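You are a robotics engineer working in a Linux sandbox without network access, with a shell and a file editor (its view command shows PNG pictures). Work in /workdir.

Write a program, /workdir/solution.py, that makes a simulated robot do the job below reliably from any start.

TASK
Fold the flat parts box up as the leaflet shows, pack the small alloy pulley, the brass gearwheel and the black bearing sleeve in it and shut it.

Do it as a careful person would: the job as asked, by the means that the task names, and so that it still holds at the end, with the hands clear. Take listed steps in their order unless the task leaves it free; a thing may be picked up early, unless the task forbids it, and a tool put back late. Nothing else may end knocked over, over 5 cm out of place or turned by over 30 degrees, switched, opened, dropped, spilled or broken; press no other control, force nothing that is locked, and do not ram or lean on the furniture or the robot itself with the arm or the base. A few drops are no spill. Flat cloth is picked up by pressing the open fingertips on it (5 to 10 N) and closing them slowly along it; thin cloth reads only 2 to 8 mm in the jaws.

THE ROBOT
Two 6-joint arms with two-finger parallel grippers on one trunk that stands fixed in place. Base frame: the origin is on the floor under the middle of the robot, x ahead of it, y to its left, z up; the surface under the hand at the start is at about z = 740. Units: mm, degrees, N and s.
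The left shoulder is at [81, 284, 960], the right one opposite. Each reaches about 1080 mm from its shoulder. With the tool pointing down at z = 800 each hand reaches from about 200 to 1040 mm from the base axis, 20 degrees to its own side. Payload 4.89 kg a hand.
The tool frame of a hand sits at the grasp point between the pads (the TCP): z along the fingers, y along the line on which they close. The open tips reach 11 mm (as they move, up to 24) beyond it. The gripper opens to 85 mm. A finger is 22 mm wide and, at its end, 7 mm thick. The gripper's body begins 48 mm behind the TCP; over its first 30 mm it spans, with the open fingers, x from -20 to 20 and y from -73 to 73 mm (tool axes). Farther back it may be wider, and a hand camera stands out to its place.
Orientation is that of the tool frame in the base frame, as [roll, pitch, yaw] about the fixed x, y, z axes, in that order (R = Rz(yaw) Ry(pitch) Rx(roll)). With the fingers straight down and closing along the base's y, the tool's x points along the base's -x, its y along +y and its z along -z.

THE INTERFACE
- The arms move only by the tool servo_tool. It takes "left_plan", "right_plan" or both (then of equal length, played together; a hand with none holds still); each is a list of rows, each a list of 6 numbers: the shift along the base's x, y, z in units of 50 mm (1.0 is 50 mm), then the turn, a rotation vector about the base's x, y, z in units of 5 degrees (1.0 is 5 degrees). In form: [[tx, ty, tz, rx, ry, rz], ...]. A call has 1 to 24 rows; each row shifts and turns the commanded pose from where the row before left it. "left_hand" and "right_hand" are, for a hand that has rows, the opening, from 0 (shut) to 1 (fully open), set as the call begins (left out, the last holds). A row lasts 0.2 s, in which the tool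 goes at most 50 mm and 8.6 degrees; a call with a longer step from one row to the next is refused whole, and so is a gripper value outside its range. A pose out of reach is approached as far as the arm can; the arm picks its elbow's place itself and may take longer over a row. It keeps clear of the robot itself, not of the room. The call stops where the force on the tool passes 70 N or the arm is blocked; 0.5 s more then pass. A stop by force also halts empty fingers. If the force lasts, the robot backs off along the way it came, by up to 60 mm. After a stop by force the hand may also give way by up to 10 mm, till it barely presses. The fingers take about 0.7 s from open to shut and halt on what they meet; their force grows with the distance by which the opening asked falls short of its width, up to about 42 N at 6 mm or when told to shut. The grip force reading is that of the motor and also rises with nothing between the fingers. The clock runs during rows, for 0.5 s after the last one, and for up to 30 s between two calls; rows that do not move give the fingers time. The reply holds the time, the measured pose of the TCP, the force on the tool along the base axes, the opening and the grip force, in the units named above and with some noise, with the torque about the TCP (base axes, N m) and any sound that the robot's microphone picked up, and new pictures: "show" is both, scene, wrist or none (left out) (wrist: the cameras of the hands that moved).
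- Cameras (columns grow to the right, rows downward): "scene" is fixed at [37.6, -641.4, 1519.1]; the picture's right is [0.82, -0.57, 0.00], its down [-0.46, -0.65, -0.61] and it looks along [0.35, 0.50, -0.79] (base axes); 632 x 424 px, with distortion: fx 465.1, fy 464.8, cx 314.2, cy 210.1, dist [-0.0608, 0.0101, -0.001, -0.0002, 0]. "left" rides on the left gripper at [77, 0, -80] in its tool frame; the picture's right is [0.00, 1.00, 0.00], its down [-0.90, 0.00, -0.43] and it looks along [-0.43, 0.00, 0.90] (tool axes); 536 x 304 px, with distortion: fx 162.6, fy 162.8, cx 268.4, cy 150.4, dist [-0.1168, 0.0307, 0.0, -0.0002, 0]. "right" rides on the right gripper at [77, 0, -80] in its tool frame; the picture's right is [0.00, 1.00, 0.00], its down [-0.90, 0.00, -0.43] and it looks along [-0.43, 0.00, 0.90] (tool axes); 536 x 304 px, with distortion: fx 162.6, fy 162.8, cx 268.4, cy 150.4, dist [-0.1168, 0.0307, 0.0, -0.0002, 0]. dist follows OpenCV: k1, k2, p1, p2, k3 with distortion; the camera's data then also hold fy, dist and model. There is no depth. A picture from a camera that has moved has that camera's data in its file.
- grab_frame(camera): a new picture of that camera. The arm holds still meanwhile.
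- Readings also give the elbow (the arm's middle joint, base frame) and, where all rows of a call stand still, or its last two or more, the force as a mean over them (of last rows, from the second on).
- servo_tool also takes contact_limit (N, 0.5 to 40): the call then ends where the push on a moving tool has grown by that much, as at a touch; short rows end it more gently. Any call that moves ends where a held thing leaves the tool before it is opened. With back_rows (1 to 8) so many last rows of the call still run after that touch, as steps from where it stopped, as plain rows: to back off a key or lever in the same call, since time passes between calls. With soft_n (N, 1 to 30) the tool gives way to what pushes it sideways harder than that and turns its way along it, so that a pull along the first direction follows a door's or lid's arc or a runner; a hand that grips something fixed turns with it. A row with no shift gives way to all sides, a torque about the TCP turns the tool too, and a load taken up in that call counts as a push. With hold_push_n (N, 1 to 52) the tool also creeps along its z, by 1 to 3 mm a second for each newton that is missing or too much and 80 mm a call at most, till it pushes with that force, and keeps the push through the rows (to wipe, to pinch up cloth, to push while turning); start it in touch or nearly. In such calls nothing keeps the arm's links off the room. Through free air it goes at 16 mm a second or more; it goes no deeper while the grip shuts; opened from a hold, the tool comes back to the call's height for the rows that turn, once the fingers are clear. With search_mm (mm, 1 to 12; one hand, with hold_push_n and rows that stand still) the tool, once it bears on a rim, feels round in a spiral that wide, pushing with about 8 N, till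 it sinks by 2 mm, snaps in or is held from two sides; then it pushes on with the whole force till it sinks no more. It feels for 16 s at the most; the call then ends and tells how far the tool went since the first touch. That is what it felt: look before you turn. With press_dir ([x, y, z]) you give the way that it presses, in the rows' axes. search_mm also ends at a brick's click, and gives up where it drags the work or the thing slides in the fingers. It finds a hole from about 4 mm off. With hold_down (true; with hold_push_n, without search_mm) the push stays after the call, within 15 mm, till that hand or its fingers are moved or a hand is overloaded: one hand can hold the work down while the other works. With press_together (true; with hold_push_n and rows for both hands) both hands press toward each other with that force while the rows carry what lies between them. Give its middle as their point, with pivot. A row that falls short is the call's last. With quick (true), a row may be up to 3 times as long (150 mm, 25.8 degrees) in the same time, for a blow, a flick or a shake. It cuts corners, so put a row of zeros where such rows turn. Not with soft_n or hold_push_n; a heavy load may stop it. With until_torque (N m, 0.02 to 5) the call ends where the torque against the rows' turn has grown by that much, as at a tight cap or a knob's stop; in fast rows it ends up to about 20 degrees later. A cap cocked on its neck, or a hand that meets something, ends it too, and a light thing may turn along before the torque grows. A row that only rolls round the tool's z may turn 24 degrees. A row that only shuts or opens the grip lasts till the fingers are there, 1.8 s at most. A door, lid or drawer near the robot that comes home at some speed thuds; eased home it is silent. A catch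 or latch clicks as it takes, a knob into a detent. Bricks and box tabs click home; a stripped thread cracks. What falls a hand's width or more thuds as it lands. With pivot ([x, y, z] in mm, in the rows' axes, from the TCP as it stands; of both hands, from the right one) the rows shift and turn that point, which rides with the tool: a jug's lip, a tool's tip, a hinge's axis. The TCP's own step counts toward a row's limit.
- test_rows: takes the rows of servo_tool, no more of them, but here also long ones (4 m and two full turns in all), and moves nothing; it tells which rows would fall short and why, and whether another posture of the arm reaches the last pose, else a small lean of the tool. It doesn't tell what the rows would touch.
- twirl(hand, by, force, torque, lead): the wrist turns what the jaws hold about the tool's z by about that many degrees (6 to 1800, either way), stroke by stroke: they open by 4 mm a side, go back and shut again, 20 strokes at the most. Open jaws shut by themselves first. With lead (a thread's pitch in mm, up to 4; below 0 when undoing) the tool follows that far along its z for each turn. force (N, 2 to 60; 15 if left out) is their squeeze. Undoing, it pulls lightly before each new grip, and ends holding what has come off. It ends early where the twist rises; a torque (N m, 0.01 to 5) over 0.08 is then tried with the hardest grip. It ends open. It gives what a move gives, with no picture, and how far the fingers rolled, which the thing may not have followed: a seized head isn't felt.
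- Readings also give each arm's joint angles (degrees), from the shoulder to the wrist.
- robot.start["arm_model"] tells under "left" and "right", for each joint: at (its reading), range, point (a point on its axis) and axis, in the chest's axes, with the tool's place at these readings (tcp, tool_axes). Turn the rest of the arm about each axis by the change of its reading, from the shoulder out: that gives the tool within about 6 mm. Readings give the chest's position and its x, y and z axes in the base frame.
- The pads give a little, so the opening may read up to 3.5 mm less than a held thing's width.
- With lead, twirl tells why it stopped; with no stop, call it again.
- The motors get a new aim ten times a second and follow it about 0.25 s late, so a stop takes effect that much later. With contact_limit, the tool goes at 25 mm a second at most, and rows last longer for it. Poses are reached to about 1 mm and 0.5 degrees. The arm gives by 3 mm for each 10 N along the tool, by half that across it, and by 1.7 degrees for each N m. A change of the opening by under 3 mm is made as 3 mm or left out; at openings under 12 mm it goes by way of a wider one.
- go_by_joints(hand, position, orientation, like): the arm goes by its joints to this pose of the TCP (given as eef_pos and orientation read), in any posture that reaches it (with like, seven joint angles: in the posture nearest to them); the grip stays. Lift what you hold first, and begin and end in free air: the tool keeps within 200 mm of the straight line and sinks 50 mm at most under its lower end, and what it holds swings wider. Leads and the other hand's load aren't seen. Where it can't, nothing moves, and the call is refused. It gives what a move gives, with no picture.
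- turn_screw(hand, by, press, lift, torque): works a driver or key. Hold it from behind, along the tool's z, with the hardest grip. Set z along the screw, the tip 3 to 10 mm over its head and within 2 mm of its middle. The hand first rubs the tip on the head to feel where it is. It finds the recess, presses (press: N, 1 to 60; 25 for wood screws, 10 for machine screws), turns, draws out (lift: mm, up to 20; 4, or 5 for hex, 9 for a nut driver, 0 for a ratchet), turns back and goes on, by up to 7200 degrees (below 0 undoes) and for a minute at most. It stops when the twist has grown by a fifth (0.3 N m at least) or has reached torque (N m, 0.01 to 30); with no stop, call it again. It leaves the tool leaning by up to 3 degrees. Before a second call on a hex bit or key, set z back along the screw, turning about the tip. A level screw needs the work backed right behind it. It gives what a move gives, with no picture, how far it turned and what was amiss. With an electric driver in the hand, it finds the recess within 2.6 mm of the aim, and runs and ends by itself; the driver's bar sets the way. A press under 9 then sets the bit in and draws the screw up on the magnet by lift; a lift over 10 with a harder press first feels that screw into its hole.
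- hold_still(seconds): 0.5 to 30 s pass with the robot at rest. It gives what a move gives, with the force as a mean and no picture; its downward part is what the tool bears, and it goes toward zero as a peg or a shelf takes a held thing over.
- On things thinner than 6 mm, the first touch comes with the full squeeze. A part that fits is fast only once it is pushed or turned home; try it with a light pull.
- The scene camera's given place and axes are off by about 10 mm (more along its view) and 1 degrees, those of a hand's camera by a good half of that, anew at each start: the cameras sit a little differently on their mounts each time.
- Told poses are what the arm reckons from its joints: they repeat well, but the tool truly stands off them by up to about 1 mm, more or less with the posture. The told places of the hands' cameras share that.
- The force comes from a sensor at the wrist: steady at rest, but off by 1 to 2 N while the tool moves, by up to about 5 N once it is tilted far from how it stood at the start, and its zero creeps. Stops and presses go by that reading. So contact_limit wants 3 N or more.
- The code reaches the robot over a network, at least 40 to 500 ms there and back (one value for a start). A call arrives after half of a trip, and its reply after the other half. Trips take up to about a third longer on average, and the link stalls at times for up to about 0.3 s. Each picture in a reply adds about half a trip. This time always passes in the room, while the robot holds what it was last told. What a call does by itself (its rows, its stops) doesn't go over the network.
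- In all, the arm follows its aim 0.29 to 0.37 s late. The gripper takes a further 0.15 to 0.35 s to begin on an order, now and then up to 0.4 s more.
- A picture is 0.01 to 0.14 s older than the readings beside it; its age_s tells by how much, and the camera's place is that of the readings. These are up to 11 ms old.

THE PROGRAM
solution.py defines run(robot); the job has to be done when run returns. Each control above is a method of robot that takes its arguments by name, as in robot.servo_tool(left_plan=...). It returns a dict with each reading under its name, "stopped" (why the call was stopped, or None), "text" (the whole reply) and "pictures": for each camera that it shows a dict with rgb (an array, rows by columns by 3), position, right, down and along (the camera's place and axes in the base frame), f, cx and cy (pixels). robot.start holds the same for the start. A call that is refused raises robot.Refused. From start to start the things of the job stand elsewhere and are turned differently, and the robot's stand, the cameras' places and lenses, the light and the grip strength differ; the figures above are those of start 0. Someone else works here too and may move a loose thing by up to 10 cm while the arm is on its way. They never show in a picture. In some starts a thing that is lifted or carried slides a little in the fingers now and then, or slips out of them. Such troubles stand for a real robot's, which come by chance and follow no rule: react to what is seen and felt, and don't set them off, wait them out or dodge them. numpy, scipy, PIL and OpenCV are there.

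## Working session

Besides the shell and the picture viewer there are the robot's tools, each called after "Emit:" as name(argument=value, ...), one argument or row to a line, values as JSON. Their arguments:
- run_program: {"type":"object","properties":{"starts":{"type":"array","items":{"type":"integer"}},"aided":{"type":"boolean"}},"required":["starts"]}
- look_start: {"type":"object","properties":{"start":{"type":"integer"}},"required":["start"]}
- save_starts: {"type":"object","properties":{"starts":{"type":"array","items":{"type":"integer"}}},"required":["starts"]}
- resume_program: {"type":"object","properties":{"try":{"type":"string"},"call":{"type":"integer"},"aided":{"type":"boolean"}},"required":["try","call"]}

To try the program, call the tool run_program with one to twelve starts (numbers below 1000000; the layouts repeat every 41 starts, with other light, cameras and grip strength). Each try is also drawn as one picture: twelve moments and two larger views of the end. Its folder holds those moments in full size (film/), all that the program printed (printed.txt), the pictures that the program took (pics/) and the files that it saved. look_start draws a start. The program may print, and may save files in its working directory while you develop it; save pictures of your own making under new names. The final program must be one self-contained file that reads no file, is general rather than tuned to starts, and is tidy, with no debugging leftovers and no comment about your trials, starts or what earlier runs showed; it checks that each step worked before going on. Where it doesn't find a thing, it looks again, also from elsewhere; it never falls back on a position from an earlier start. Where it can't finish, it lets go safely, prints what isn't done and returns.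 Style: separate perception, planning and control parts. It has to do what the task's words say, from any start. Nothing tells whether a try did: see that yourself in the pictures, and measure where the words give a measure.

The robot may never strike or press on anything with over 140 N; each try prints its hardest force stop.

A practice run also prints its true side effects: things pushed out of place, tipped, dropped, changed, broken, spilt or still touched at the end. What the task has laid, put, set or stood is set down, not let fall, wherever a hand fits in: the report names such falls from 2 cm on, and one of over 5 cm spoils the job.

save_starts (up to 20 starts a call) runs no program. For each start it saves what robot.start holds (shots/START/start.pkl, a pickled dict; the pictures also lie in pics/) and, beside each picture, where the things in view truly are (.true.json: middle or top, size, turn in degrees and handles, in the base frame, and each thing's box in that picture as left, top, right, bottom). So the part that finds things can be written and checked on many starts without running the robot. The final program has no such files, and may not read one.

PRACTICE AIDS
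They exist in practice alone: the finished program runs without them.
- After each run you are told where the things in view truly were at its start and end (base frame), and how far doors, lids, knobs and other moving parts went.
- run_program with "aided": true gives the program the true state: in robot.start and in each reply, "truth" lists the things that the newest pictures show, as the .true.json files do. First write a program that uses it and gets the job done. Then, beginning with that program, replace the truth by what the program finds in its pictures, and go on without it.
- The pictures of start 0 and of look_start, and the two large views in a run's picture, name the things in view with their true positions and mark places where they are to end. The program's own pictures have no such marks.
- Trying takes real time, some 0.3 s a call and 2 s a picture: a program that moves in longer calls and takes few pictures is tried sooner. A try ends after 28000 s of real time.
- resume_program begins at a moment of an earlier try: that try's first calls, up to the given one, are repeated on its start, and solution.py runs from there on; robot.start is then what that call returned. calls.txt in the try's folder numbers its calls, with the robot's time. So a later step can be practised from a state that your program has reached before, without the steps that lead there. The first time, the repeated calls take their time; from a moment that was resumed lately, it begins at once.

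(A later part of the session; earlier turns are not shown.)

View /workdir/runs/078_start1062/film.png

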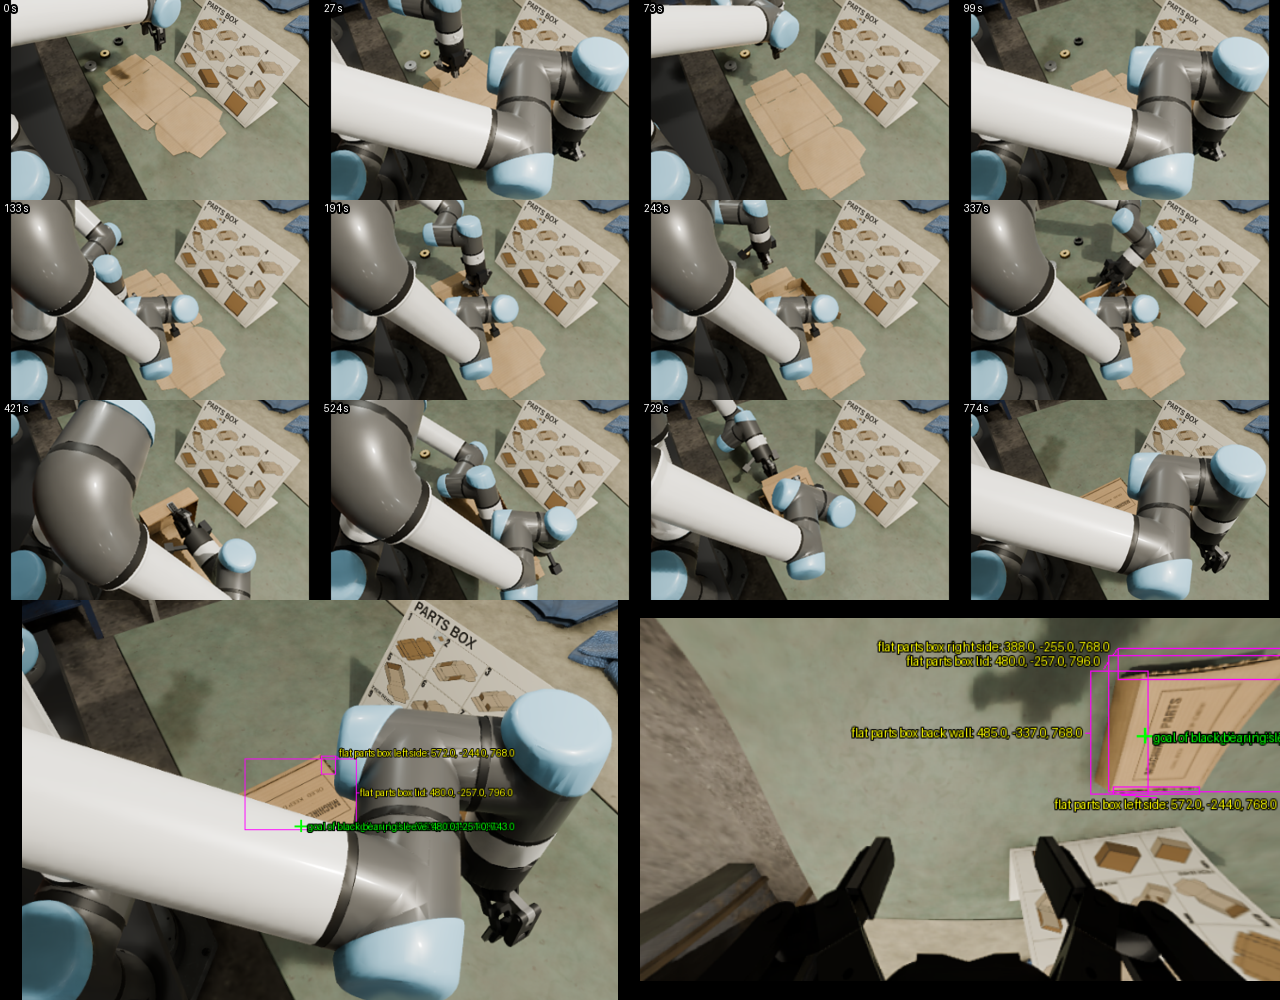

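Emit:
run_program(
  starts=[2069,2070,2073,2075,2076,2077,2080,2082,2085,2088,2089,2090],
)

```text
start 2069: the program ran to its end; ended at 697 s after 327 calls; force stops 0; side effects: none; picture: runs/079_start2069/film.png
truly, at the start (base frame, mm): flat parts box middle [456.0, -200.0, 741.0], turned -179.0 degrees; small alloy pulley middle [412.0, 181.0, 748.0], turned -57.0 degrees; flat parts box inside top [456.0, -202.0, 743.0], turned -179.0 degrees; brass gearwheel middle [313.0, 168.0, 748.0], turned 177.0 degrees; black bearing sleeve middle [602.0, 1.0, 748.0], turned 46.0 degrees; leaflet middle [738.0, -299.0, 873.0], turned -83.0 degrees; flat parts box left back ear middle [576.0, -310.0, 741.0], turned to 0.0 degrees (shut 90.0, open 0.0); flat parts box left side middle [575.0, -198.0, 741.0], turned to 0.0 degrees (shut 90.0, open 0.0); flat parts box left lid wing middle [568.0, -423.0, 741.0], turned to 0.0 degrees (shut 90.0, open 0.0); flat parts box back wall middle [458.0, -313.0, 741.0], turned to -0.0 degrees (shut 90.0, open 0.0); flat parts box left front ear middle [572.0, -85.0, 741.0], turned to -0.0 degrees (shut 90.0, open 0.0); flat parts box lid middle [460.0, -421.0, 741.0], turned to 0.0 degrees (shut 90.0, open 0.0); flat parts box inner wall middle [453.0, -27.0, 741.0], turned to -0.0 degrees (shut 90.0, open 0.0); flat parts box front wall middle [454.0, -87.0, 741.0], turned to -0.0 degrees (shut 90.0, open 0.0); flat parts box lid flap middle [462.0, -525.0, 741.0], turned to 0.0 degrees (shut 90.0, open 0.0); flat parts box wall top middle [454.0, -57.0, 741.0], turned to -0.0 degrees (shut 90.0, open 0.0)
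truly, at the end (base frame, mm): flat parts box middle [432.0, -255.0, 741.0], turned -173.0 degrees; small alloy pulley middle [427.0, -220.0, 751.0], turned -147.0 degrees; flat parts box inside top [432.0, -256.0, 743.0], turned -173.0 degrees; brass gearwheel middle [470.0, -266.0, 751.0], turned 177.0 degrees; black bearing sleeve middle [397.0, -274.0, 751.0], turned 46.0 degrees; flat parts box back wall middle [442.0, -342.0, 768.0], turned to 87.6 degrees (shut 90.0, open 0.0); flat parts box left back ear middle [504.0, -330.0, 768.0], turned to 89.4 degrees (shut 90.0, open 0.0); flat parts box right back ear middle [379.0, -345.0, 768.0], turned to 89.5 degrees (shut 90.0, open 0.0); flat parts box lid middle [433.0, -262.0, 795.0], turned to 91.8 degrees (shut 90.0, open 0.0); leaflet middle [738.0, -299.0, 873.0], turned -83.0 degrees; flat parts box left lid wing middle [517.0, -248.0, 775.0], turned to 95.2 degrees (shut 90.0, open 0.0); flat parts box left side middle [523.0, -244.0, 768.0], turned to 89.3 degrees (shut 90.0, open 0.0); flat parts box right lid wing middle [348.0, -268.0, 775.0], turned to 96.0 degrees (shut 90.0, open 0.0)
truly, parts that move: flat parts box left back ear turns from 90 (shut) to 0 (open) degrees: 0 at the start, -69.6 to 151.8 on the way, 89.4 at the end; flat parts box left side turns from 90 (shut) to 0 (open) degrees: 0 at the start, 0 to 158.3 on the way, 89.3 at the end; flat parts box left lid wing turns from 90 (shut) to 0 (open) degrees: 0 at the start, 0 to 163 on the way, 95.2 at the end; flat parts box back wall turns from 90 (shut) to 0 (open) degrees: -0 at the start, -0 to 90.5 on the way, 87.6 at the end; flat parts box left front ear turns from 90 (shut) to 0 (open) degrees: -0 at the start, -69.7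 to 144.9 on the way, 89.6 at the end; flat parts box lid turns from 90 (shut) to 0 (open) degrees: 0 at the start, -1.2 to 91.8 on the way, 91.8 at the end; flat parts box inner wall turns from 90 (shut) to 0 (open) degrees: -0 at the start, -0 to 126.4 on the way, 93.4 at the end; flat parts box front wall turns from 90 (shut) to 0 (open) degrees: -0 at the start, -0.1 to 90.5 on the way, 89.5 at the end
The box is folded, packed and shut.

start 2070: the program ran to its end; ended at 701 s after 325 calls; force stops 0; side effects: none; picture: runs/079_start2070/film.png
truly, at the start (base frame, mm): flat parts box middle [419.0, -178.0, 741.0], turned -170.0 degrees; small alloy pulley middle [357.0, 42.0, 748.0], turned -171.0 degrees; flat parts box inside top [419.0, -180.0, 743.0], turned -170.0 degrees; brass gearwheel middle [447.0, 124.0, 748.0], turned -168.0 degrees; black bearing sleeve middle [565.0, 145.0, 748.0], turned 105.0 degrees; leaflet middle [745.0, -273.0, 873.0], turned -88.0 degrees; flat parts box left back ear middle [554.0, -270.0, 741.0], turned to 0.0 degrees (shut 90.0, open 0.0); flat parts box left side middle [535.0, -159.0, 741.0], turned to 0.0 degrees (shut 90.0, open 0.0); flat parts box back wall middle [438.0, -290.0, 741.0], turned to -0.0 degrees (shut 90.0, open 0.0); flat parts box left lid wing middle [562.0, -382.0, 741.0], turned to 0.0 degrees (shut 90.0, open 0.0); flat parts box lid middle [456.0, -396.0, 741.0], turned to 0.0 degrees (shut 90.0, open 0.0); flat parts box left front ear middle [517.0, -48.0, 741.0], turned to -0.0 degrees (shut 90.0, open 0.0); flat parts box right back ear middle [321.0, -309.0, 741.0], turned to 0.0 degrees (shut 90.0, open 0.0); flat parts box front wall middle [400.0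, -66.0, 741.0], turned to -0.0 degrees (shut 90.0, open 0.0); flat parts box right side middle [302.0, -198.0, 741.0], turned to 0.0 degrees (shut 90.0, open 0.0); flat parts box wall top middle [395.0, -37.0, 741.0], turned to -0.0 degrees (shut 90.0, open 0.0)
truly, at the end (base frame, mm): flat parts box middle [445.0, -252.0, 741.0], turned -175.0 degrees; small alloy pulley middle [409.0, -269.0, 751.0], turned -171.0 degrees; flat parts box inside top [445.0, -253.0, 743.0], turned -175.0 degrees; brass gearwheel middle [486.0, -262.0, 751.0], turned -168.0 degrees; black bearing sleeve middle [444.0, -215.0, 751.0], turned 15.0 degrees; flat parts box back wall middle [452.0, -339.0, 768.0], turned to 87.6 degrees (shut 90.0, open 0.0); flat parts box left back ear middle [514.0, -330.0, 768.0], turned to 89.4 degrees (shut 90.0, open 0.0); flat parts box right back ear middle [389.0, -340.0, 768.0], turned to 89.4 degrees (shut 90.0, open 0.0); flat parts box lid middle [446.0, -259.0, 796.0], turned to 91.5 degrees (shut 90.0, open 0.0); flat parts box left lid wing middle [530.0, -248.0, 775.0], turned to 95.5 degrees (shut 90.0, open 0.0); flat parts box left side middle [537.0, -244.0, 768.0], turned to 89.3 degrees (shut 90.0, open 0.0); leaflet middle [745.0, -273.0, 873.0], turned -88.0 degrees; flat parts box right lid wing middle [361.0, -262.0, 775.0], turned to 95.3 degrees (shut 90.0, open 0.0)
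truly, parts that move: flat parts box left back ear turns from 90 (shut) to 0 (open) degrees: 0 at the start, -68.2 to 152.6 on the way, 89.4 at the end; flat parts box left side turns from 90 (shut) to 0 (open) degrees: 0 at the start, 0 to 157.8 on the way, 89.3 at the end; flat parts box back wall turns from 90 (shut) to 0 (open) degrees: -0 at the start, -0 to 90.5 on the way, 87.6 at the end; flat parts box left lid wing turns from 90 (shut) to 0 (open) degrees: 0 at the start, 0 to 163.4 on the way, 95.5 at the end; flat parts box lid turns from 90 (shut) to 0 (open) degrees: 0 at the start, -1.1 to 91.5 on the way, 91.5 at the end; flat parts box left front ear turns from 90 (shut) to 0 (open) degrees: -0 at the start, -68.2 to 142 on the way, 89.6 at the end; flat parts box right back ear turns from 90 (shut) to 0 (open) degrees: 0 at the start, -67.2 to 149.5 on the way, 89.4 at the end; flat parts box front wall turns from 90 (shut) to 0 (open) degrees: -0 at the start, -0.1 to 90.6 on the way, 89.5 at the end
The box is folded, packed and shut.

start 2073: the program ran to its end; ended at 808 s after 365 calls; force stops 0; side effects: none; picture: runs/079_start2073/film.png
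truly, at the start (base frame, mm): flat parts box middle [434.0, -30.0, 741.0], turned 179.0 degrees; small alloy pulley middle [324.0, 362.0, 748.0], turned 27.0 degrees; flat parts box inside top [434.0, -32.0, 743.0], turned 179.0 degrees; brass gearwheel middle [421.0, 272.0, 748.0], turned 174.0 degrees; black bearing sleeve middle [409.0, 378.0, 748.0], turned 15.0 degrees; leaflet middle [762.0, 42.0, 873.0], turned -71.0 degrees; flat parts box left side middle [552.0, -31.0, 741.0], turned to 0.0 degrees (shut 90.0, open 0.0); flat parts box left front ear middle [553.0, 81.0, 741.0], turned to -0.0 degrees (shut 90.0, open 0.0); flat parts box left back ear middle [551.0, -144.0, 741.0], turned to 0.0 degrees (shut 90.0, open 0.0); flat parts box front wall middle [435.0, 83.0, 741.0], turned to -0.0 degrees (shut 90.0, open 0.0); flat parts box wall top middle [435.0, 113.0, 741.0], turned to -0.0 degrees (shut 90.0, open 0.0); flat parts box back wall middle [433.0, -144.0, 741.0], turned to -0.0 degrees (shut 90.0, open 0.0); flat parts box inner wall middle [435.0, 142.0, 741.0], turned to -0.0 degrees (shut 90.0, open 0.0); flat parts box right side middle [315.0, -29.0, 741.0], turned to 0.0 degrees (shut 90.0, open 0.0); flat parts box left lid wing middle [539.0, -256.0, 741.0], turned to 0.0 degrees (shut 90.0, open 0.0); flat parts box right front ear middle [317.0, 83.0, 741.0], turned to -0.0 degrees (shut 90.0, open 0.0)
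truly, at the end (base frame, mm): flat parts box middle [433.0, -261.0, 741.0], turned -172.0 degrees; small alloy pulley middle [473.0, -271.0, 751.0], turned 26.0 degrees; flat parts box inside top [433.0, -263.0, 743.0], turned -172.0 degrees; brass gearwheel middle [398.0, -281.0, 751.0], turned 174.0 degrees; black bearing sleeve middle [431.0, -234.0, 751.0], turned -74.0 degrees; flat parts box back wall middle [445.0, -348.0, 768.0], turned to 87.6 degrees (shut 90.0, open 0.0); flat parts box left back ear middle [507.0, -336.0, 768.0], turned to 89.4 degrees (shut 90.0, open 0.0); flat parts box right back ear middle [383.0, -353.0, 768.0], turned to 89.4 degrees (shut 90.0, open 0.0); flat parts box lid middle [434.0, -268.0, 796.0], turned to 91.5 degrees (shut 90.0, open 0.0); flat parts box left lid wing middle [518.0, -253.0, 775.0], turned to 94.8 degrees (shut 90.0, open 0.0); flat parts box left side middle [524.0, -249.0, 768.0], turned to 89.3 degrees (shut 90.0, open 0.0); flat parts box right lid wing middle [350.0, -276.0, 775.0], turned to 95.9 degrees (shut 90.0, open 0.0); flat parts box right side middle [342.0, -274.0, 768.0], turned to 89.3 degrees (shut 90.0, open 0.0)
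truly, parts that move: flat parts box left side turns from 90 (shut) to 0 (open) degrees: 0 at the start, 0 to 157.9 on the way, 89.3 at the end; flat parts box left front ear turns from 90 (shut) to 0 (open) degrees: -0 at the start, -68.3 to 143.7 on the way, 89.6 at the end; flat parts box left back ear turns from 90 (shut) to 0 (open) degrees: 0 at the start, -68.3 to 151.9 on the way, 89.4 at the end; flat parts box front wall turns from 90 (shut) to 0 (open) degrees: -0 at the start, -0.1 to 90.6 on the way, 89.5 at the end; flat parts box wall top turns from 90 (shut) to 0 (open) degrees: -0 at the start, -0.4 to 91.7 on the way, 87.6 at the end; flat parts box back wall turns from 90 (shut) to 0 (open) degrees: -0 at the start, -0 to 90.5 on the way, 87.6 at the end; flat parts box inner wall turns from 90 (shut) to 0 (open) degrees: -0 at the start, -0 to 128.4 on the way, 91.6 at the end; flat parts box right side turns from 90 (shut) to 0 (open) degrees: 0 at the start, 0 to 156.8 on the way, 89.3 at the end
The box is folded, packed and shut.

start 2075: the program ran to its end; ended at 753 s after 361 calls; force stops 0; side effects: none; picture: runs/079_start2075/film.png
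truly, at the start (base frame, mm): flat parts box middle [446.0, -81.0, 741.0], turned 158.0 degrees; small alloy pulley middle [403.0, 155.0, 748.0], turned -120.0 degrees; flat parts box inside top [445.0, -82.0, 743.0], turned 158.0 degrees; brass gearwheel middle [636.0, 72.0, 748.0], turned -30.0 degrees; black bearing sleeve middle [591.0, 183.0, 748.0], turned 175.0 degrees; flat parts box left back ear middle [514.0, -229.0, 741.0], turned to 0.0 degrees (shut 90.0, open 0.0); flat parts box left side middle [556.0, -124.0, 741.0], turned to 0.0 degrees (shut 90.0, open 0.0); flat parts box back wall middle [404.0, -186.0, 741.0], turned to -0.0 degrees (shut 90.0, open 0.0); flat parts box left lid wing middle [463.0, -329.0, 741.0], turned to 0.0 degrees (shut 90.0, open 0.0); leaflet middle [787.0, -119.0, 873.0], turned -92.0 degrees; flat parts box left front ear middle [597.0, -19.0, 741.0], turned to -0.0 degrees (shut 90.0, open 0.0); flat parts box lid middle [364.0, -286.0, 741.0], turned to 0.0 degrees (shut 90.0, open 0.0); flat parts box front wall middle [487.0, 25.0, 741.0], turned to -0.0 degrees (shut 90.0, open 0.0); flat parts box right back ear middle [295.0, -142.0, 741.0], turned to 0.0 degrees (shut 90.0, open 0.0); flat parts box wall top middle [498.0, 53.0, 741.0], turned to -0.0 degrees (shut 90.0, open 0.0); flat parts box right side middle [336.0, -37.0, 741.0], turned to 0.0 degrees (shut 90.0, open 0.0)
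truly, at the end (base frame, mm): flat parts box middle [442.0, -257.0, 741.0], turned -175.0 degrees; small alloy pulley middle [404.0, -275.0, 751.0], turned -120.0 degrees; flat parts box inside top [442.0, -258.0, 743.0], turned -175.0 degrees; brass gearwheel middle [480.0, -270.0, 751.0], turned -29.0 degrees; black bearing sleeve middle [440.0, -222.0, 751.0], turned 84.0 degrees; flat parts box left back ear middle [512.0, -334.0, 768.0], turned to 89.4 degrees (shut 90.0, open 0.0); flat parts box back wall middle [450.0, -344.0, 768.0], turned to 87.6 degrees (shut 90.0, open 0.0); flat parts box right back ear middle [387.0, -345.0, 768.0], turned to 89.5 degrees (shut 90.0, open 0.0); flat parts box lid middle [443.0, -264.0, 796.0], turned to 91.6 degrees (shut 90.0, open 0.0); flat parts box left lid wing middle [527.0, -253.0, 775.0], turned to 95.6 degrees (shut 90.0, open 0.0); flat parts box left side middle [534.0, -249.0, 768.0], turned to 89.3 degrees (shut 90.0, open 0.0); flat parts box right lid wing middle [358.0, -267.0, 775.0], turned to 96.3 degrees (shut 90.0, open 0.0); flat parts box right side middle [351.0, -265.0, 768.0], turned to 89.2 degrees (shut 90.0, open 0.0)
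truly, parts that move: flat parts box left back ear turns from 90 (shut) to 0 (open) degrees: 0 at the start, -70.2 to 152.3 on the way, 89.4 at the end; flat parts box left side turns from 90 (shut) to 0 (open) degrees: 0 at the start, 0 to 158.4 on the way, 89.3 at the end; flat parts box back wall turns from 90 (shut) to 0 (open) degrees: -0 at the start, -0 to 90.5 on the way, 87.6 at the end; flat parts box left lid wing turns from 90 (shut) to 0 (open) degrees: 0 at the start, 0 to 163.7 on the way, 95.6 at the end; flat parts box left front ear turns from 90 (shut) to 0 (open) degrees: -0 at the start, -70.2 to 144.5 on the way, 89.6 at the end; flat parts box lid turns from 90 (shut) to 0 (open) degrees: 0 at the start, -1.2 to 91.6 on the way, 91.6 at the end; flat parts box front wall turns from 90 (shut) to 0 (open) degrees: -0 at the start, -0.1 to 90.5 on the way, 89.5 at the end; flat parts box right back ear turns from 90 (shut) to 0 (open) degrees: 0 at the start, -67.3 to 146.9 on the way, 89.5 at the end
The box is folded, packed and shut.

start 2076: the program ran to its end; ended at 822 s after 368 calls; force stops 0; side effects: none; picture: runs/079_start2076/film.png
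truly, at the start (base frame, mm): flat parts box middle [536.0, -114.0, 741.0], turned -143.0 degrees; small alloy pulley middle [485.0, 219.0, 748.0], turned 78.0 degrees; flat parts box inside top [537.0, -116.0, 743.0], turned -143.0 degrees; brass gearwheel middle [575.0, 265.0, 748.0], turned 173.0 degrees; black bearing sleeve middle [655.0, 103.0, 748.0], turned -1.0 degrees; flat parts box back wall middle [605.0, -205.0, 741.0], turned to -0.0 degrees (shut 90.0, open 0.0); flat parts box right back ear middle [510.0, -275.0, 741.0], turned to 0.0 degrees (shut 90.0, open 0.0); flat parts box lid middle [670.0, -291.0, 741.0], turned to 0.0 degrees (shut 90.0, open 0.0); flat parts box right side middle [442.0, -186.0, 741.0], turned to 0.0 degrees (shut 90.0, open 0.0); flat parts box left back ear middle [698.0, -133.0, 741.0], turned to 0.0 degrees (shut 90.0, open 0.0); flat parts box right lid wing middle [586.0, -358.0, 741.0], turned to 0.0 degrees (shut 90.0, open 0.0); flat parts box left side middle [630.0, -43.0, 741.0], turned to 0.0 degrees (shut 90.0, open 0.0); flat parts box left lid wing middle [758.0, -228.0, 741.0], turned to 0.0 degrees (shut 90.0, open 0.0); flat parts box front wall middle [468.0, -24.0, 741.0], turned to -0.0 degrees (shut 90.0, open 0.0); flat parts box lid flap middle [732.0, -373.0, 741.0], turned to 0.0 degrees (shut 90.0, open 0.0); flat parts box right front ear middle [374.0, -96.0, 741.0], turned to -0.0 degrees (shut 90.0, open 0.0)
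truly, at the end (base frame, mm): flat parts box middle [473.0, -262.0, 741.0], turned -176.0 degrees; small alloy pulley middle [471.0, -225.0, 751.0], turned -10.0 degrees; flat parts box inside top [473.0, -264.0, 743.0], turned -176.0 degrees; brass gearwheel middle [512.0, -272.0, 751.0], turned 173.0 degrees; black bearing sleeve middle [435.0, -277.0, 751.0], turned -1.0 degrees; flat parts box back wall middle [479.0, -349.0, 768.0], turned to 87.6 degrees (shut 90.0, open 0.0); flat parts box left back ear middle [541.0, -340.0, 768.0], turned to 89.4 degrees (shut 90.0, open 0.0); flat parts box right back ear middle [417.0, -350.0, 768.0], turned to 89.4 degrees (shut 90.0, open 0.0); flat parts box lid middle [473.0, -269.0, 795.0], turned to 91.9 degrees (shut 90.0, open 0.0); flat parts box left lid wing middle [557.0, -259.0, 775.0], turned to 96.3 degrees (shut 90.0, open 0.0); flat parts box left side middle [564.0, -255.0, 768.0], turned to 89.2 degrees (shut 90.0, open 0.0); flat parts box right lid wing middle [389.0, -272.0, 775.0], turned to 97.1 degrees (shut 90.0, open 0.0); flat parts box right side middle [381.0, -269.0, 768.0], turned to 89.3 degrees (shut 90.0, open 0.0)
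truly, parts that move: flat parts box back wall turns from 90 (shut) to 0 (open) degrees: -0 at the start, -0 to 90.5 on the way, 87.6 at the end; flat parts box right back ear turns from 90 (shut) to 0 (open) degrees: 0 at the start, -68 to 148.3 on the way, 89.4 at the end; flat parts box lid turns from 90 (shut) to 0 (open) degrees: 0 at the start, -1.1 to 91.9 on the way, 91.9 at the end; flat parts box right side turns from 90 (shut) to 0 (open) degrees: 0 at the start, 0 to 157.7 on the way, 89.3 at the end; flat parts box left back ear turns from 90 (shut) to 0 (open) degrees: 0 at the start, -68.1 to 151.9 on the way, 89.4 at the end; flat parts box right lid wing turns from 90 (shut) to 0 (open) degrees: 0 at the start, 0 to 166.2 on the way, 97.1 at the end; flat parts box left side turns from 90 (shut) to 0 (open) degrees: 0 at the start, 0 to 157.8 on the way, 89.2 at the end; flat parts box left lid wing turns from 90 (shut) to 0 (open) degrees: 0 at the start, 0 to 164.6 on the way, 96.3 at the end
The box is folded, packed and shut.

start 2077: the program ran to its end; ended at 809 s after 395 calls; force stops 0; side effects: none; picture: runs/079_start2077/film.png
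truly, at the start (base frame, mm): flat parts box middle [436.0, -1.0, 741.0], turned 149.0 degrees; small alloy pulley middle [410.0, 308.0, 748.0], turned -45.0 degrees; flat parts box inside top [435.0, -2.0, 743.0], turned 149.0 degrees; brass gearwheel middle [362.0, 196.0, 748.0], turned -24.0 degrees; black bearing sleeve middle [585.0, 197.0, 748.0], turned -137.0 degrees; flat parts box left side middle [537.0, -62.0, 741.0], turned to 0.0 degrees (shut 90.0, open 0.0); flat parts box left front ear middle [595.0, 34.0, 741.0], turned to -0.0 degrees (shut 90.0, open 0.0); leaflet middle [779.0, -86.0, 873.0], turned -81.0 degrees; flat parts box front wall middle [494.0, 96.0, 741.0], turned to -0.0 degrees (shut 90.0, open 0.0); flat parts box left back ear middle [479.0, -158.0, 741.0], turned to 0.0 degrees (shut 90.0, open 0.0); flat parts box wall top middle [510.0, 122.0, 741.0], turned to -0.0 degrees (shut 90.0, open 0.0); flat parts box inner wall middle [525.0, 147.0, 741.0], turned to -0.0 degrees (shut 90.0, open 0.0); flat parts box back wall middle [377.0, -98.0, 741.0], turned to 0.0 degrees (shut 90.0, open 0.0); flat parts box right side middle [335.0, 60.0, 741.0], turned to 0.0 degrees (shut 90.0, open 0.0); flat parts box right front ear middle [393.0, 156.0, 741.0], turned to -0.0 degrees (shut 90.0, open 0.0); flat parts box left lid wing middle [412.0, -249.0, 741.0], turned to 0.0 degrees (shut 90.0, open 0.0)
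truly, at the end (base frame, mm): flat parts box middle [438.0, -255.0, 741.0], turned -175.0 degrees; small alloy pulley middle [403.0, -274.0, 751.0], turned -44.0 degrees; flat parts box inside top [438.0, -257.0, 743.0], turned -175.0 degrees; brass gearwheel middle [477.0, -267.0, 751.0], turned -25.0 degrees; black bearing sleeve middle [436.0, -221.0, 751.0], turned 111.0 degrees; flat parts box left back ear middle [508.0, -332.0, 768.0], turned to 89.4 degrees (shut 90.0, open 0.0); flat parts box back wall middle [446.0, -342.0, 768.0], turned to 87.6 degrees (shut 90.0, open 0.0); flat parts box right back ear middle [384.0, -344.0, 768.0], turned to 89.4 degrees (shut 90.0, open 0.0); flat parts box lid middle [438.0, -262.0, 795.0], turned to 91.8 degrees (shut 90.0, open 0.0); flat parts box left lid wing middle [523.0, -250.0, 775.0], turned to 95.5 degrees (shut 90.0, open 0.0); flat parts box left side middle [529.0, -246.0, 768.0], turned to 89.2 degrees (shut 90.0, open 0.0); flat parts box right lid wing middle [354.0, -267.0, 775.0], turned to 96.5 degrees (shut 90.0, open 0.0); flat parts box right side middle [346.0, -264.0, 768.0], turned to 89.3 degrees (shut 90.0, open 0.0)
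truly, parts that move: flat parts box left side turns from 90 (shut) to 0 (open) degrees: 0 at the start, 0 to 158.2 on the way, 89.2 at the end; flat parts box left front ear turns from 90 (shut) to 0 (open) degrees: -0 at the start, -69.6 to 144.5 on the way, 89.6 at the end; flat parts box front wall turns from 90 (shut) to 0 (open) degrees: -0 at the start, -0.1 to 90.6 on the way, 89.5 at the end; flat parts box left back ear turns from 90 (shut) to 0 (open) degrees: 0 at the start, -69.5 to 151.8 on the way, 89.4 at the end; flat parts box wall top turns from 90 (shut) to 0 (open) degrees: -0 at the start, -0.4 to 90.7 on the way, 86.3 at the end; flat parts box inner wall turns from 90 (shut) to 0 (open) degrees: -0 at the start, -0 to 124.9 on the way, 92.9 at the end; flat parts box back wall turns from 90 (shut) to 0 (open) degrees: 0 at the start, 0 to 90.5 on the way, 87.6 at the end; flat parts box right side turns from 90 (shut) to 0 (open) degrees: 0 at the start, 0 to 157 on the way, 89.3 at the end
The box is folded, packed and shut.

start 2080: the program ran to its end; ended at 802 s after 356 calls; force stops 0; side effects: none; picture: runs/079_start2080/film.png
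truly, at the start (base frame, mm): flat parts box middle [486.0, -181.0, 741.0], turned 150.0 degrees; small alloy pulley middle [314.0, 32.0, 748.0], turned 111.0 degrees; flat parts box inside top [485.0, -182.0, 743.0], turned 150.0 degrees; brass gearwheel middle [408.0, 166.0, 748.0], turned -95.0 degrees; black bearing sleeve middle [576.0, 88.0, 748.0], turned -31.0 degrees; flat parts box left side middle [588.0, -239.0, 741.0], turned to 0.0 degrees (shut 90.0, open 0.0); leaflet middle [776.0, -232.0, 873.0], turned -85.0 degrees; flat parts box left back ear middle [532.0, -337.0, 741.0], turned to 0.0 degrees (shut 90.0, open 0.0); flat parts box back wall middle [430.0, -279.0, 741.0], turned to -0.0 degrees (shut 90.0, open 0.0); flat parts box left front ear middle [644.0, -142.0, 741.0], turned to -0.0 degrees (shut 90.0, open 0.0); flat parts box front wall middle [542.0, -83.0, 741.0], turned to -0.0 degrees (shut 90.0, open 0.0); flat parts box left lid wing middle [468.0, -429.0, 741.0], turned to 0.0 degrees (shut 90.0, open 0.0); flat parts box wall top middle [557.0, -57.0, 741.0], turned to -0.0 degrees (shut 90.0, open 0.0); flat parts box lid middle [376.0, -373.0, 741.0], turned to 0.0 degrees (shut 90.0, open 0.0); flat parts box right side middle [383.0, -122.0, 741.0], turned to 0.0 degrees (shut 90.0, open 0.0); flat parts box inner wall middle [571.0, -31.0, 741.0], turned to -0.0 degrees (shut 90.0, open 0.0)
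truly, at the end (base frame, mm): flat parts box middle [440.0, -260.0, 741.0], turned -174.0 degrees; small alloy pulley middle [403.0, -278.0, 751.0], turned 111.0 degrees; flat parts box inside top [440.0, -262.0, 743.0], turned -174.0 degrees; brass gearwheel middle [479.0, -271.0, 751.0], turned -95.0 degrees; black bearing sleeve middle [437.0, -224.0, 751.0], turned -121.0 degrees; flat parts box back wall middle [449.0, -347.0, 768.0], turned to 87.6 degrees (shut 90.0, open 0.0); flat parts box left back ear middle [511.0, -337.0, 768.0], turned to 89.4 degrees (shut 90.0, open 0.0); flat parts box right back ear middle [387.0, -350.0, 768.0], turned to 89.4 degrees (shut 90.0, open 0.0); flat parts box lid middle [441.0, -267.0, 796.0], turned to 91.6 degrees (shut 90.0, open 0.0); flat parts box left lid wing middle [525.0, -255.0, 775.0], turned to 96.0 degrees (shut 90.0, open 0.0); flat parts box left side middle [531.0, -251.0, 768.0], turned to 89.3 degrees (shut 90.0, open 0.0); flat parts box right lid wing middle [356.0, -273.0, 775.0], turned to 95.4 degrees (shut 90.0, open 0.0); flat parts box right side middle [349.0, -270.0, 768.0], turned to 89.2 degrees (shut 90.0, open 0.0)
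truly, parts that move: flat parts box left side turns from 90 (shut) to 0 (open) degrees: 0 at the start, 0 to 157.9 on the way, 89.3 at the end; flat parts box left back ear turns from 90 (shut) to 0 (open) degrees: 0 at the start, -68.3 to 153 on the way, 89.4 at the end; flat parts box back wall turns from 90 (shut) to 0 (open) degrees: -0 at the start, -0 to 90.5 on the way, 87.6 at the end; flat parts box left front ear turns from 90 (shut) to 0 (open) degrees: -0 at the start, -68.4 to 144.4 on the way, 89.6 at the end; flat parts box front wall turns from 90 (shut) to 0 (open) degrees: -0 at the start, -0.1 to 90.5 on the way, 89.5 at the end; flat parts box left lid wing turns from 90 (shut) to 0 (open) degrees: 0 at the start, 0 to 164.3 on the way, 96 at the end; flat parts box wall top turns from 90 (shut) to 0 (open) degrees: -0 at the start, -0.4 to 91.2 on the way, 87.3 at the end; flat parts box lid turns from 90 (shut) to 0 (open) degrees: 0 at the start, -1.2 to 91.6 on the way, 91.6 at the end
The box is folded, packed and shut.

start 2082: the program ran to its end; ended at 845 s after 376 calls; force stops 0; side effects: none; picture: runs/079_start2082/film.png
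truly, at the start (base frame, mm): flat parts box middle [358.0, -180.0, 741.0], turned 177.0 degrees; small alloy pulley middle [324.0, 80.0, 748.0], turned -139.0 degrees; flat parts box inside top [358.0, -182.0, 743.0], turned 177.0 degrees; brass gearwheel middle [497.0, 204.0, 748.0], turned 135.0 degrees; black bearing sleeve middle [440.0, 102.0, 748.0], turned -25.0 degrees; leaflet middle [706.0, -177.0, 873.0], turned -83.0 degrees; flat parts box left back ear middle [470.0, -299.0, 741.0], turned to 0.0 degrees (shut 90.0, open 0.0); flat parts box left side middle [476.0, -187.0, 741.0], turned to 0.0 degrees (shut 90.0, open 0.0); flat parts box left lid wing middle [454.0, -410.0, 741.0], turned to 0.0 degrees (shut 90.0, open 0.0); flat parts box back wall middle [352.0, -294.0, 741.0], turned to -0.0 degrees (shut 90.0, open 0.0); flat parts box left front ear middle [482.0, -74.0, 741.0], turned to -0.0 degrees (shut 90.0, open 0.0); flat parts box lid middle [347.0, -401.0, 741.0], turned to 0.0 degrees (shut 90.0, open 0.0); flat parts box front wall middle [364.0, -67.0, 741.0], turned to -0.0 degrees (shut 90.0, open 0.0); flat parts box wall top middle [366.0, -38.0, 741.0], turned to -0.0 degrees (shut 90.0, open 0.0); flat parts box lid flap middle [341.0, -505.0, 741.0], turned to 0.0 degrees (shut 90.0, open 0.0); flat parts box right back ear middle [234.0, -287.0, 741.0], turned to 0.0 degrees (shut 90.0, open 0.0)
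truly, at the end (base frame, mm): flat parts box middle [416.0, -261.0, 741.0], turned -172.0 degrees; small alloy pulley middle [380.0, -280.0, 751.0], turned -139.0 degrees; flat parts box inside top [416.0, -262.0, 743.0], turned -172.0 degrees; brass gearwheel middle [410.0, -226.0, 751.0], turned 45.0 degrees; black bearing sleeve middle [454.0, -270.0, 751.0], turned -28.0 degrees; flat parts box left back ear middle [489.0, -334.0, 768.0], turned to 89.4 degrees (shut 90.0, open 0.0); flat parts box back wall middle [428.0, -347.0, 768.0], turned to 87.6 degrees (shut 90.0, open 0.0); flat parts box right back ear middle [366.0, -352.0, 768.0], turned to 89.4 degrees (shut 90.0, open 0.0); flat parts box lid middle [417.0, -268.0, 795.0], turned to 91.7 degrees (shut 90.0, open 0.0); flat parts box left lid wing middle [500.0, -252.0, 775.0], turned to 95.8 degrees (shut 90.0, open 0.0); flat parts box left side middle [506.0, -247.0, 768.0], turned to 89.3 degrees (shut 90.0, open 0.0); flat parts box right lid wing middle [332.0, -276.0, 775.0], turned to 96.3 degrees (shut 90.0, open 0.0)
truly, parts that move: flat parts box left back ear turns from 90 (shut) to 0 (open) degrees: 0 at the start, -70.9 to 150.6 on the way, 89.4 at the end; flat parts box left side turns from 90 (shut) to 0 (open) degrees: 0 at the start, 0 to 158.7 on the way, 89.3 at the end; flat parts box left lid wing turns from 90 (shut) to 0 (open) degrees: 0 at the start, 0 to 163.9 on the way, 95.8 at the end; flat parts box back wall turns from 90 (shut) to 0 (open) degrees: -0 at the start, -0 to 90.5 on the way, 87.6 at the end; flat parts box left front ear turns from 90 (shut) to 0 (open) degrees: -0 at the start, -70.9 to 142.8 on the way, 89.6 at the end; flat parts box lid turns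 from 90 (shut) to 0 (open) degrees: 0 at the start, -1.2 to 91.7 on the way, 91.7 at the end; flat parts box front wall turns from 90 (shut) to 0 (open) degrees: -0 at the start, -0.1 to 90.5 on the way, 89.5 at the end; flat parts box wall top turns from 90 (shut) to 0 (open) degrees: -0 at the start, -0.4 to 91.3 on the way, 87.5 at the end
The box is folded, packed and shut.

start 2085: the program ran to its end; ended at 514 s after 217 calls; force stops 0; side effects: none; picture: runs/079_start2085/film.png
truly, at the start (base frame, mm): flat parts box middle [385.0, -102.0, 741.0], turned -177.0 degrees; small alloy pulley middle [633.0, 227.0, 748.0], turned -46.0 degrees; flat parts box inside top [386.0, -103.0, 743.0], turned -177.0 degrees; brass gearwheel middle [466.0, 208.0, 748.0], turned 133.0 degrees; black bearing sleeve middle [372.0, 157.0, 748.0], turned -91.0 degrees; leaflet middle [734.0, -104.0, 873.0], turned -90.0 degrees; flat parts box left back ear middle [509.0, -208.0, 741.0], turned to 0.0 degrees (shut 90.0, open 0.0); flat parts box left lid wing middle [505.0, -320.0, 741.0], turned to 0.0 degrees (shut 90.0, open 0.0); flat parts box left side middle [503.0, -95.0, 741.0], turned to 0.0 degrees (shut 90.0, open 0.0); flat parts box back wall middle [391.0, -215.0, 741.0], turned to -0.0 degrees (shut 90.0, open 0.0); flat parts box left front ear middle [497.0, 17.0, 741.0], turned to -0.0 degrees (shut 90.0, open 0.0); flat parts box lid middle [397.0, -323.0, 741.0], turned to 0.0 degrees (shut 90.0, open 0.0); flat parts box inner wall middle [377.0, 71.0, 741.0], turned to -0.0 degrees (shut 90.0, open 0.0); flat parts box lid flap middle [402.0, -426.0, 741.0], turned to 0.0 degrees (shut 90.0, open 0.0)
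truly, at the end (base frame, mm): flat parts box middle [438.0, -255.0, 742.0], turned -174.0 degrees; small alloy pulley middle [633.0, 227.0, 748.0], turned -46.0 degrees; flat parts box inside top [438.0, -257.0, 743.0], turned -174.0 degrees; brass gearwheel middle [466.0, 208.0, 748.0], turned 133.0 degrees; black bearing sleeve middle [372.0, 157.0, 748.0], turned -91.0 degrees; flat parts box lid flap middle [474.0, -578.0, 742.0], turned to 0.0 degrees (shut 90.0, open 0.0); flat parts box lid middle [463.0, -475.0, 741.0], turned to 0.0 degrees (shut 90.0, open 0.0); flat parts box left lid wing middle [570.0, -466.0, 742.0], turned to 0.0 degrees (shut 90.0, open 0.0); flat parts box right lid wing middle [356.0, -491.0, 742.0], turned to 0.0 degrees (shut 90.0, open 0.0); flat parts box left back ear middle [509.0, -331.0, 768.0], turned to 90.2 degrees (shut 90.0, open 0.0); flat parts box back wall middle [451.0, -368.0, 742.0], turned to -0.0 degrees (shut 90.0, open 0.0); flat parts box right back ear middle [342.0, -374.0, 768.0], turned to -34.6 degrees (shut 90.0, open 0.0); flat parts box left side middle [529.0, -245.0, 768.0], turned to 89.4 degrees (shut 90.0, open 0.0)
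truly, parts that move: flat parts box left back ear turns from 90 (shut) to 0 (open) degrees: 0 at the start, -68.3 to 151.5 on the way, 90.2 at the end; flat parts box left lid wing turns from 90 (shut) to 0 (open) degrees: 0 at the start, 0 to 0.1 on the way, 0 at the end; flat parts box left side turns from 90 (shut) to 0 (open) degrees: 0 at the start, 0 to 157.9 on the way, 89.4 at the end; flat parts box back wall turns from 90 (shut) to 0 (open) degrees: -0 at the start, -0 to 0.3 on the way, -0 at the end; flat parts box left front ear turns from 90 (shut) to 0 (open) degrees: -0 at the start, -68.3 to 144.1 on the way, 89.6 at the end; flat parts box lid turns from 90 (shut) to 0 (open) degrees: 0 at the start, -0.3 to 0 on the way, 0 at the end; flat parts box inner wall turns from 90 (shut) to 0 (open) degrees: -0 at the start, -0 to 131.4 on the way, 89.4 at the end; flat parts box lid flap turns from 90 (shut) to 0 (open) degrees: 0 at the start, -0.1 to 0 on the way, 0 at the end
Stopped: the far back ear does not stay folded. Not done: folding the back ears in; folding the back wall up; folding the lid's wings and tuck; packing the pulley, the gearwheel and the sleeve; shutting the lid.

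start 2088: the program ran to its end; ended at 781 s after 353 calls; force stops 0; side effects: none; picture: runs/079_start2088/film.png
truly, at the start (base frame, mm): flat parts box middle [371.0, -240.0, 741.0], turned 170.0 degrees; small alloy pulley middle [576.0, 106.0, 748.0], turned -147.0 degrees; flat parts box inside top [371.0, -241.0, 743.0], turned 170.0 degrees; brass gearwheel middle [335.0, 79.0, 748.0], turned 53.0 degrees; black bearing sleeve middle [426.0, 40.0, 748.0], turned 110.0 degrees; leaflet middle [750.0, -277.0, 873.0], turned -106.0 degrees; flat parts box left side middle [487.0, -260.0, 741.0], turned to 0.0 degrees (shut 90.0, open 0.0); flat parts box left front ear middle [506.0, -149.0, 741.0], turned to -0.0 degrees (shut 90.0, open 0.0); flat parts box left back ear middle [468.0, -371.0, 741.0], turned to 0.0 degrees (shut 90.0, open 0.0); flat parts box front wall middle [390.0, -128.0, 741.0], turned to -0.0 degrees (shut 90.0, open 0.0); flat parts box back wall middle [352.0, -351.0, 741.0], turned to -0.0 degrees (shut 90.0, open 0.0); flat parts box wall top middle [395.0, -99.0, 741.0], turned to -0.0 degrees (shut 90.0, open 0.0); flat parts box inner wall middle [400.0, -70.0, 741.0], turned to -0.0 degrees (shut 90.0, open 0.0); flat parts box left lid wing middle [439.0, -479.0, 741.0], turned to 0.0 degrees (shut 90.0, open 0.0); flat parts box lid middle [333.0, -458.0, 741.0], turned to 0.0 degrees (shut 90.0, open 0.0); flat parts box right side middle [254.0, -220.0, 741.0], turned to 0.0 degrees (shut 90.0, open 0.0)
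truly, at the end (base frame, mm): flat parts box middle [425.0, -282.0, 741.0], turned -176.0 degrees; small alloy pulley middle [389.0, -299.0, 751.0], turned -147.0 degrees; flat parts box inside top [425.0, -284.0, 743.0], turned -176.0 degrees; brass gearwheel middle [463.0, -294.0, 751.0], turned 53.0 degrees; black bearing sleeve middle [423.0, -252.0, 751.0], turned 19.0 degrees; flat parts box left back ear middle [493.0, -361.0, 768.0], turned to 89.4 degrees (shut 90.0, open 0.0); flat parts box back wall middle [431.0, -370.0, 768.0], turned to 87.6 degrees (shut 90.0, open 0.0); flat parts box right back ear middle [368.0, -370.0, 768.0], turned to 89.5 degrees (shut 90.0, open 0.0); flat parts box lid middle [425.0, -289.0, 795.0], turned to 91.9 degrees (shut 90.0, open 0.0); flat parts box left lid wing middle [510.0, -280.0, 775.0], turned to 95.7 degrees (shut 90.0, open 0.0); flat parts box left side middle [516.0, -276.0, 768.0], turned to 89.3 degrees (shut 90.0, open 0.0); flat parts box right lid wing middle [340.0, -291.0, 775.0], turned to 95.7 degrees (shut 90.0, open 0.0); flat parts box right side middle [333.0, -288.0, 768.0], turned to 89.2 degrees (shut 90.0, open 0.0); leaflet middle [750.0, -277.0, 873.0], turned -106.0 degrees
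truly, parts that move: flat parts box left side turns from 90 (shut) to 0 (open) degrees: 0 at the start, 0 to 158.1 on the way, 89.3 at the end; flat parts box left front ear turns from 90 (shut) to 0 (open) degrees: -0 at the start, -69.2 to 143.4 on the way, 89.6 at the end; flat parts box left back ear turns from 90 (shut) to 0 (open) degrees: 0 at the start, -69.2 to 153.1 on the way, 89.4 at the end; flat parts box front wall turns from 90 (shut) to 0 (open) degrees: -0 at the start, -0.1 to 90.5 on the way, 89.5 at the end; flat parts box back wall turns from 90 (shut) to 0 (open) degrees: -0 at the start, -0 to 90.5 on the way, 87.6 at the end; flat parts box wall top turns from 90 (shut) to 0 (open) degrees: -0 at the start, -0.4 to 91.5 on the way, 87.1 at the end; flat parts box inner wall turns from 90 (shut) to 0 (open) degrees: -0 at the start, -0 to 125.5 on the way, 92.1 at the end; flat parts box left lid wing turns from 90 (shut) to 0 (open) degrees: 0 at the start, -0.1 to 163.7 on the way, 95.7 at the end
The box is folded, packed and shut.

start 2089: the program ran to its end; ended at 761 s after 351 calls; force stops 0; side effects: none; picture: runs/079_start2089/film.png
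truly, at the start (base frame, mm): flat parts box middle [403.0, -144.0, 741.0], turned -173.0 degrees; small alloy pulley middle [353.0, 77.0, 748.0], turned 168.0 degrees; flat parts box inside top [404.0, -146.0, 743.0], turned -173.0 degrees; brass gearwheel middle [635.0, 19.0, 748.0], turned -135.0 degrees; black bearing sleeve middle [446.0, 127.0, 748.0], turned -9.0 degrees; leaflet middle [728.0, -277.0, 873.0], turned -105.0 degrees; flat parts box left lid wing middle [538.0, -354.0, 741.0], turned to 0.0 degrees (shut 90.0, open 0.0); flat parts box left back ear middle [534.0, -242.0, 741.0], turned to 0.0 degrees (shut 90.0, open 0.0); flat parts box left front ear middle [507.0, -18.0, 741.0], turned to -0.0 degrees (shut 90.0, open 0.0); flat parts box lid middle [430.0, -364.0, 741.0], turned to 0.0 degrees (shut 90.0, open 0.0); flat parts box inner wall middle [382.0, 27.0, 741.0], turned to -0.0 degrees (shut 90.0, open 0.0); flat parts box left side middle [521.0, -130.0, 741.0], turned to 0.0 degrees (shut 90.0, open 0.0); flat parts box lid flap middle [443.0, -467.0, 741.0], turned to 0.0 degrees (shut 90.0, open 0.0); flat parts box wall top middle [386.0, -2.0, 741.0], turned to -0.0 degrees (shut 90.0, open 0.0); flat parts box back wall middle [417.0, -257.0, 741.0], turned to -0.0 degrees (shut 90.0, open 0.0); flat parts box front wall middle [390.0, -32.0, 741.0], turned to -0.0 degrees (shut 90.0, open 0.0)
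truly, at the end (base frame, mm): flat parts box middle [407.0, -288.0, 741.0], turned -176.0 degrees; small alloy pulley middle [444.0, -300.0, 751.0], turned 168.0 degrees; flat parts box inside top [407.0, -290.0, 743.0], turned -176.0 degrees; brass gearwheel middle [370.0, -305.0, 751.0], turned -136.0 degrees; black bearing sleeve middle [405.0, -252.0, 751.0], turned -100.0 degrees; flat parts box left back ear middle [475.0, -368.0, 768.0], turned to 89.4 degrees (shut 90.0, open 0.0); flat parts box back wall middle [412.0, -376.0, 768.0], turned to 87.6 degrees (shut 90.0, open 0.0); flat parts box right back ear middle [350.0, -376.0, 768.0], turned to 89.5 degrees (shut 90.0, open 0.0); flat parts box lid middle [407.0, -295.0, 795.0], turned to 91.9 degrees (shut 90.0, open 0.0); flat parts box left lid wing middle [492.0, -286.0, 775.0], turned to 95.9 degrees (shut 90.0, open 0.0); flat parts box left side middle [498.0, -282.0, 768.0], turned to 89.3 degrees (shut 90.0, open 0.0); leaflet middle [728.0, -277.0, 873.0], turned -105.0 degrees; flat parts box right lid wing middle [322.0, -297.0, 775.0], turned to 96.0 degrees (shut 90.0, open 0.0); flat parts box right side middle [315.0, -294.0, 768.0], turned to 89.6 degrees (shut 90.0, open 0.0)
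truly, parts that move: flat parts box left lid wing turns from 90 (shut) to 0 (open) degrees: 0 at the start, 0 to 164.4 on the way, 95.9 at the end; flat parts box left back ear turns from 90 (shut) to 0 (open) degrees: 0 at the start, -69.2 to 151.1 on the way, 89.4 at the end; flat parts box left front ear turns from 90 (shut) to 0 (open) degrees: -0 at the start, -69.2 to 142.4 on the way, 89.6 at the end; flat parts box lid turns from 90 (shut) to 0 (open) degrees: 0 at the start, -1.2 to 91.9 on the way, 91.9 at the end; flat parts box inner wall turns from 90 (shut) to 0 (open) degrees: -0 at the start, -0 to 126.3 on the way, 91.5 at the end; flat parts box left side turns from 90 (shut) to 0 (open) degrees: 0 at the start, 0 to 158.1 on the way, 89.3 at the end; flat parts box lid flap turns from 90 (shut) to 0 (open) degrees: 0 at the start, -0.1 to 118.3 on the way, 87.8 at the end; flat parts box wall top turns from 90 (shut) to 0 (open) degrees: -0 at the start, -0.3 to 91.2 on the way, 87.7 at the end
The box is folded, packed and shut.

start 2090: the program ran to its end; ended at 745 s after 355 calls; force stops 0; side effects: none; picture: runs/079_start2090/film.png
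truly, at the start (base frame, mm): flat parts box middle [526.0, -208.0, 741.0], turned 148.0 degrees; small alloy pulley middle [491.0, 70.0, 748.0], turned 108.0 degrees; flat parts box inside top [525.0, -210.0, 743.0], turned 148.0 degrees; brass gearwheel middle [390.0, 171.0, 748.0], turned 63.0 degrees; black bearing sleeve middle [579.0, 40.0, 748.0], turned -10.0 degrees; flat parts box left back ear middle [567.0, -366.0, 741.0], turned to 0.0 degrees (shut 90.0, open 0.0); flat parts box left side middle [627.0, -271.0, 741.0], turned to 0.0 degrees (shut 90.0, open 0.0); flat parts box left lid wing middle [499.0, -456.0, 741.0], turned to 0.0 degrees (shut 90.0, open 0.0); flat parts box back wall middle [467.0, -305.0, 741.0], turned to -0.0 degrees (shut 90.0, open 0.0); flat parts box lid middle [410.0, -397.0, 741.0], turned to 0.0 degrees (shut 90.0, open 0.0); flat parts box left front ear middle [686.0, -175.0, 741.0], turned to -0.0 degrees (shut 90.0, open 0.0); flat parts box right front ear middle [485.0, -51.0, 741.0], turned to -0.0 degrees (shut 90.0, open 0.0); flat parts box inner wall middle [617.0, -62.0, 741.0], turned to -0.0 degrees (shut 90.0, open 0.0); flat parts box front wall middle [586.0, -112.0, 741.0], turned to -0.0 degrees (shut 90.0, open 0.0); flat parts box wall top middle [602.0, -87.0, 741.0], turned to -0.0 degrees (shut 90.0, open 0.0); flat parts box right back ear middle [367.0, -242.0, 741.0], turned to 0.0 degrees (shut 90.0, open 0.0)
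truly, at the end (base frame, mm): flat parts box middle [480.0, -255.0, 741.0], turned -180.0 degrees; small alloy pulley middle [441.0, -269.0, 751.0], turned 108.0 degrees; flat parts box inside top [480.0, -257.0, 743.0], turned -180.0 degrees; brass gearwheel middle [517.0, -269.0, 751.0], turned 63.0 degrees; black bearing sleeve middle [480.0, -225.0, 751.0], turned -101.0 degrees; flat parts box back wall middle [480.0, -343.0, 768.0], turned to 87.6 degrees (shut 90.0, open 0.0); flat parts box left back ear middle [542.0, -338.0, 768.0], turned to 89.4 degrees (shut 90.0, open 0.0); flat parts box right back ear middle [417.0, -339.0, 768.0], turned to 89.5 degrees (shut 90.0, open 0.0); flat parts box lid middle [480.0, -262.0, 795.0], turned to 91.9 degrees (shut 90.0, open 0.0); flat parts box left lid wing middle [564.0, -258.0, 775.0], turned to 96.4 degrees (shut 90.0, open 0.0); flat parts box left side middle [571.0, -255.0, 768.0], turned to 89.3 degrees (shut 90.0, open 0.0); flat parts box right lid wing middle [395.0, -259.0, 775.0], turned to 96.0 degrees (shut 90.0, open 0.0); flat parts box right side middle [388.0, -255.0, 768.0], turned to 89.4 degrees (shut 90.0, open 0.0)
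truly, parts that move: flat parts box left back ear turns from 90 (shut) to 0 (open) degrees: 0 at the start, -68.5 to 153.1 on the way, 89.4 at the end; flat parts box left side turns from 90 (shut) to 0 (open) degrees: 0 at the start, 0 to 157.9 on the way, 89.3 at the end; flat parts box left lid wing turns from 90 (shut) to 0 (open) degrees: 0 at the start, 0 to 165.2 on the way, 96.4 at the end; flat parts box back wall turns from 90 (shut) to 0 (open) degrees: -0 at the start, -0 to 90.5 on the way, 87.6 at the end; flat parts box lid turns from 90 (shut) to 0 (open) degrees: 0 at the start, -1.2 to 91.9 on the way, 91.9 at the end; flat parts box left front ear turns from 90 (shut) to 0 (open) degrees: -0 at the start, -68.5 to 143.4 on the way, 89.6 at the end; flat parts box right front ear turns from 90 (shut) to 0 (open) degrees: -0 at the start, -65 to 142.8 on the way, 89.6 at the end; flat parts box inner wall turns from 90 (shut) to 0 (open) degrees: -0 at the start, -0 to 127.1 on the way, 92.1 at the end
The box is folded, packed and shut.
```

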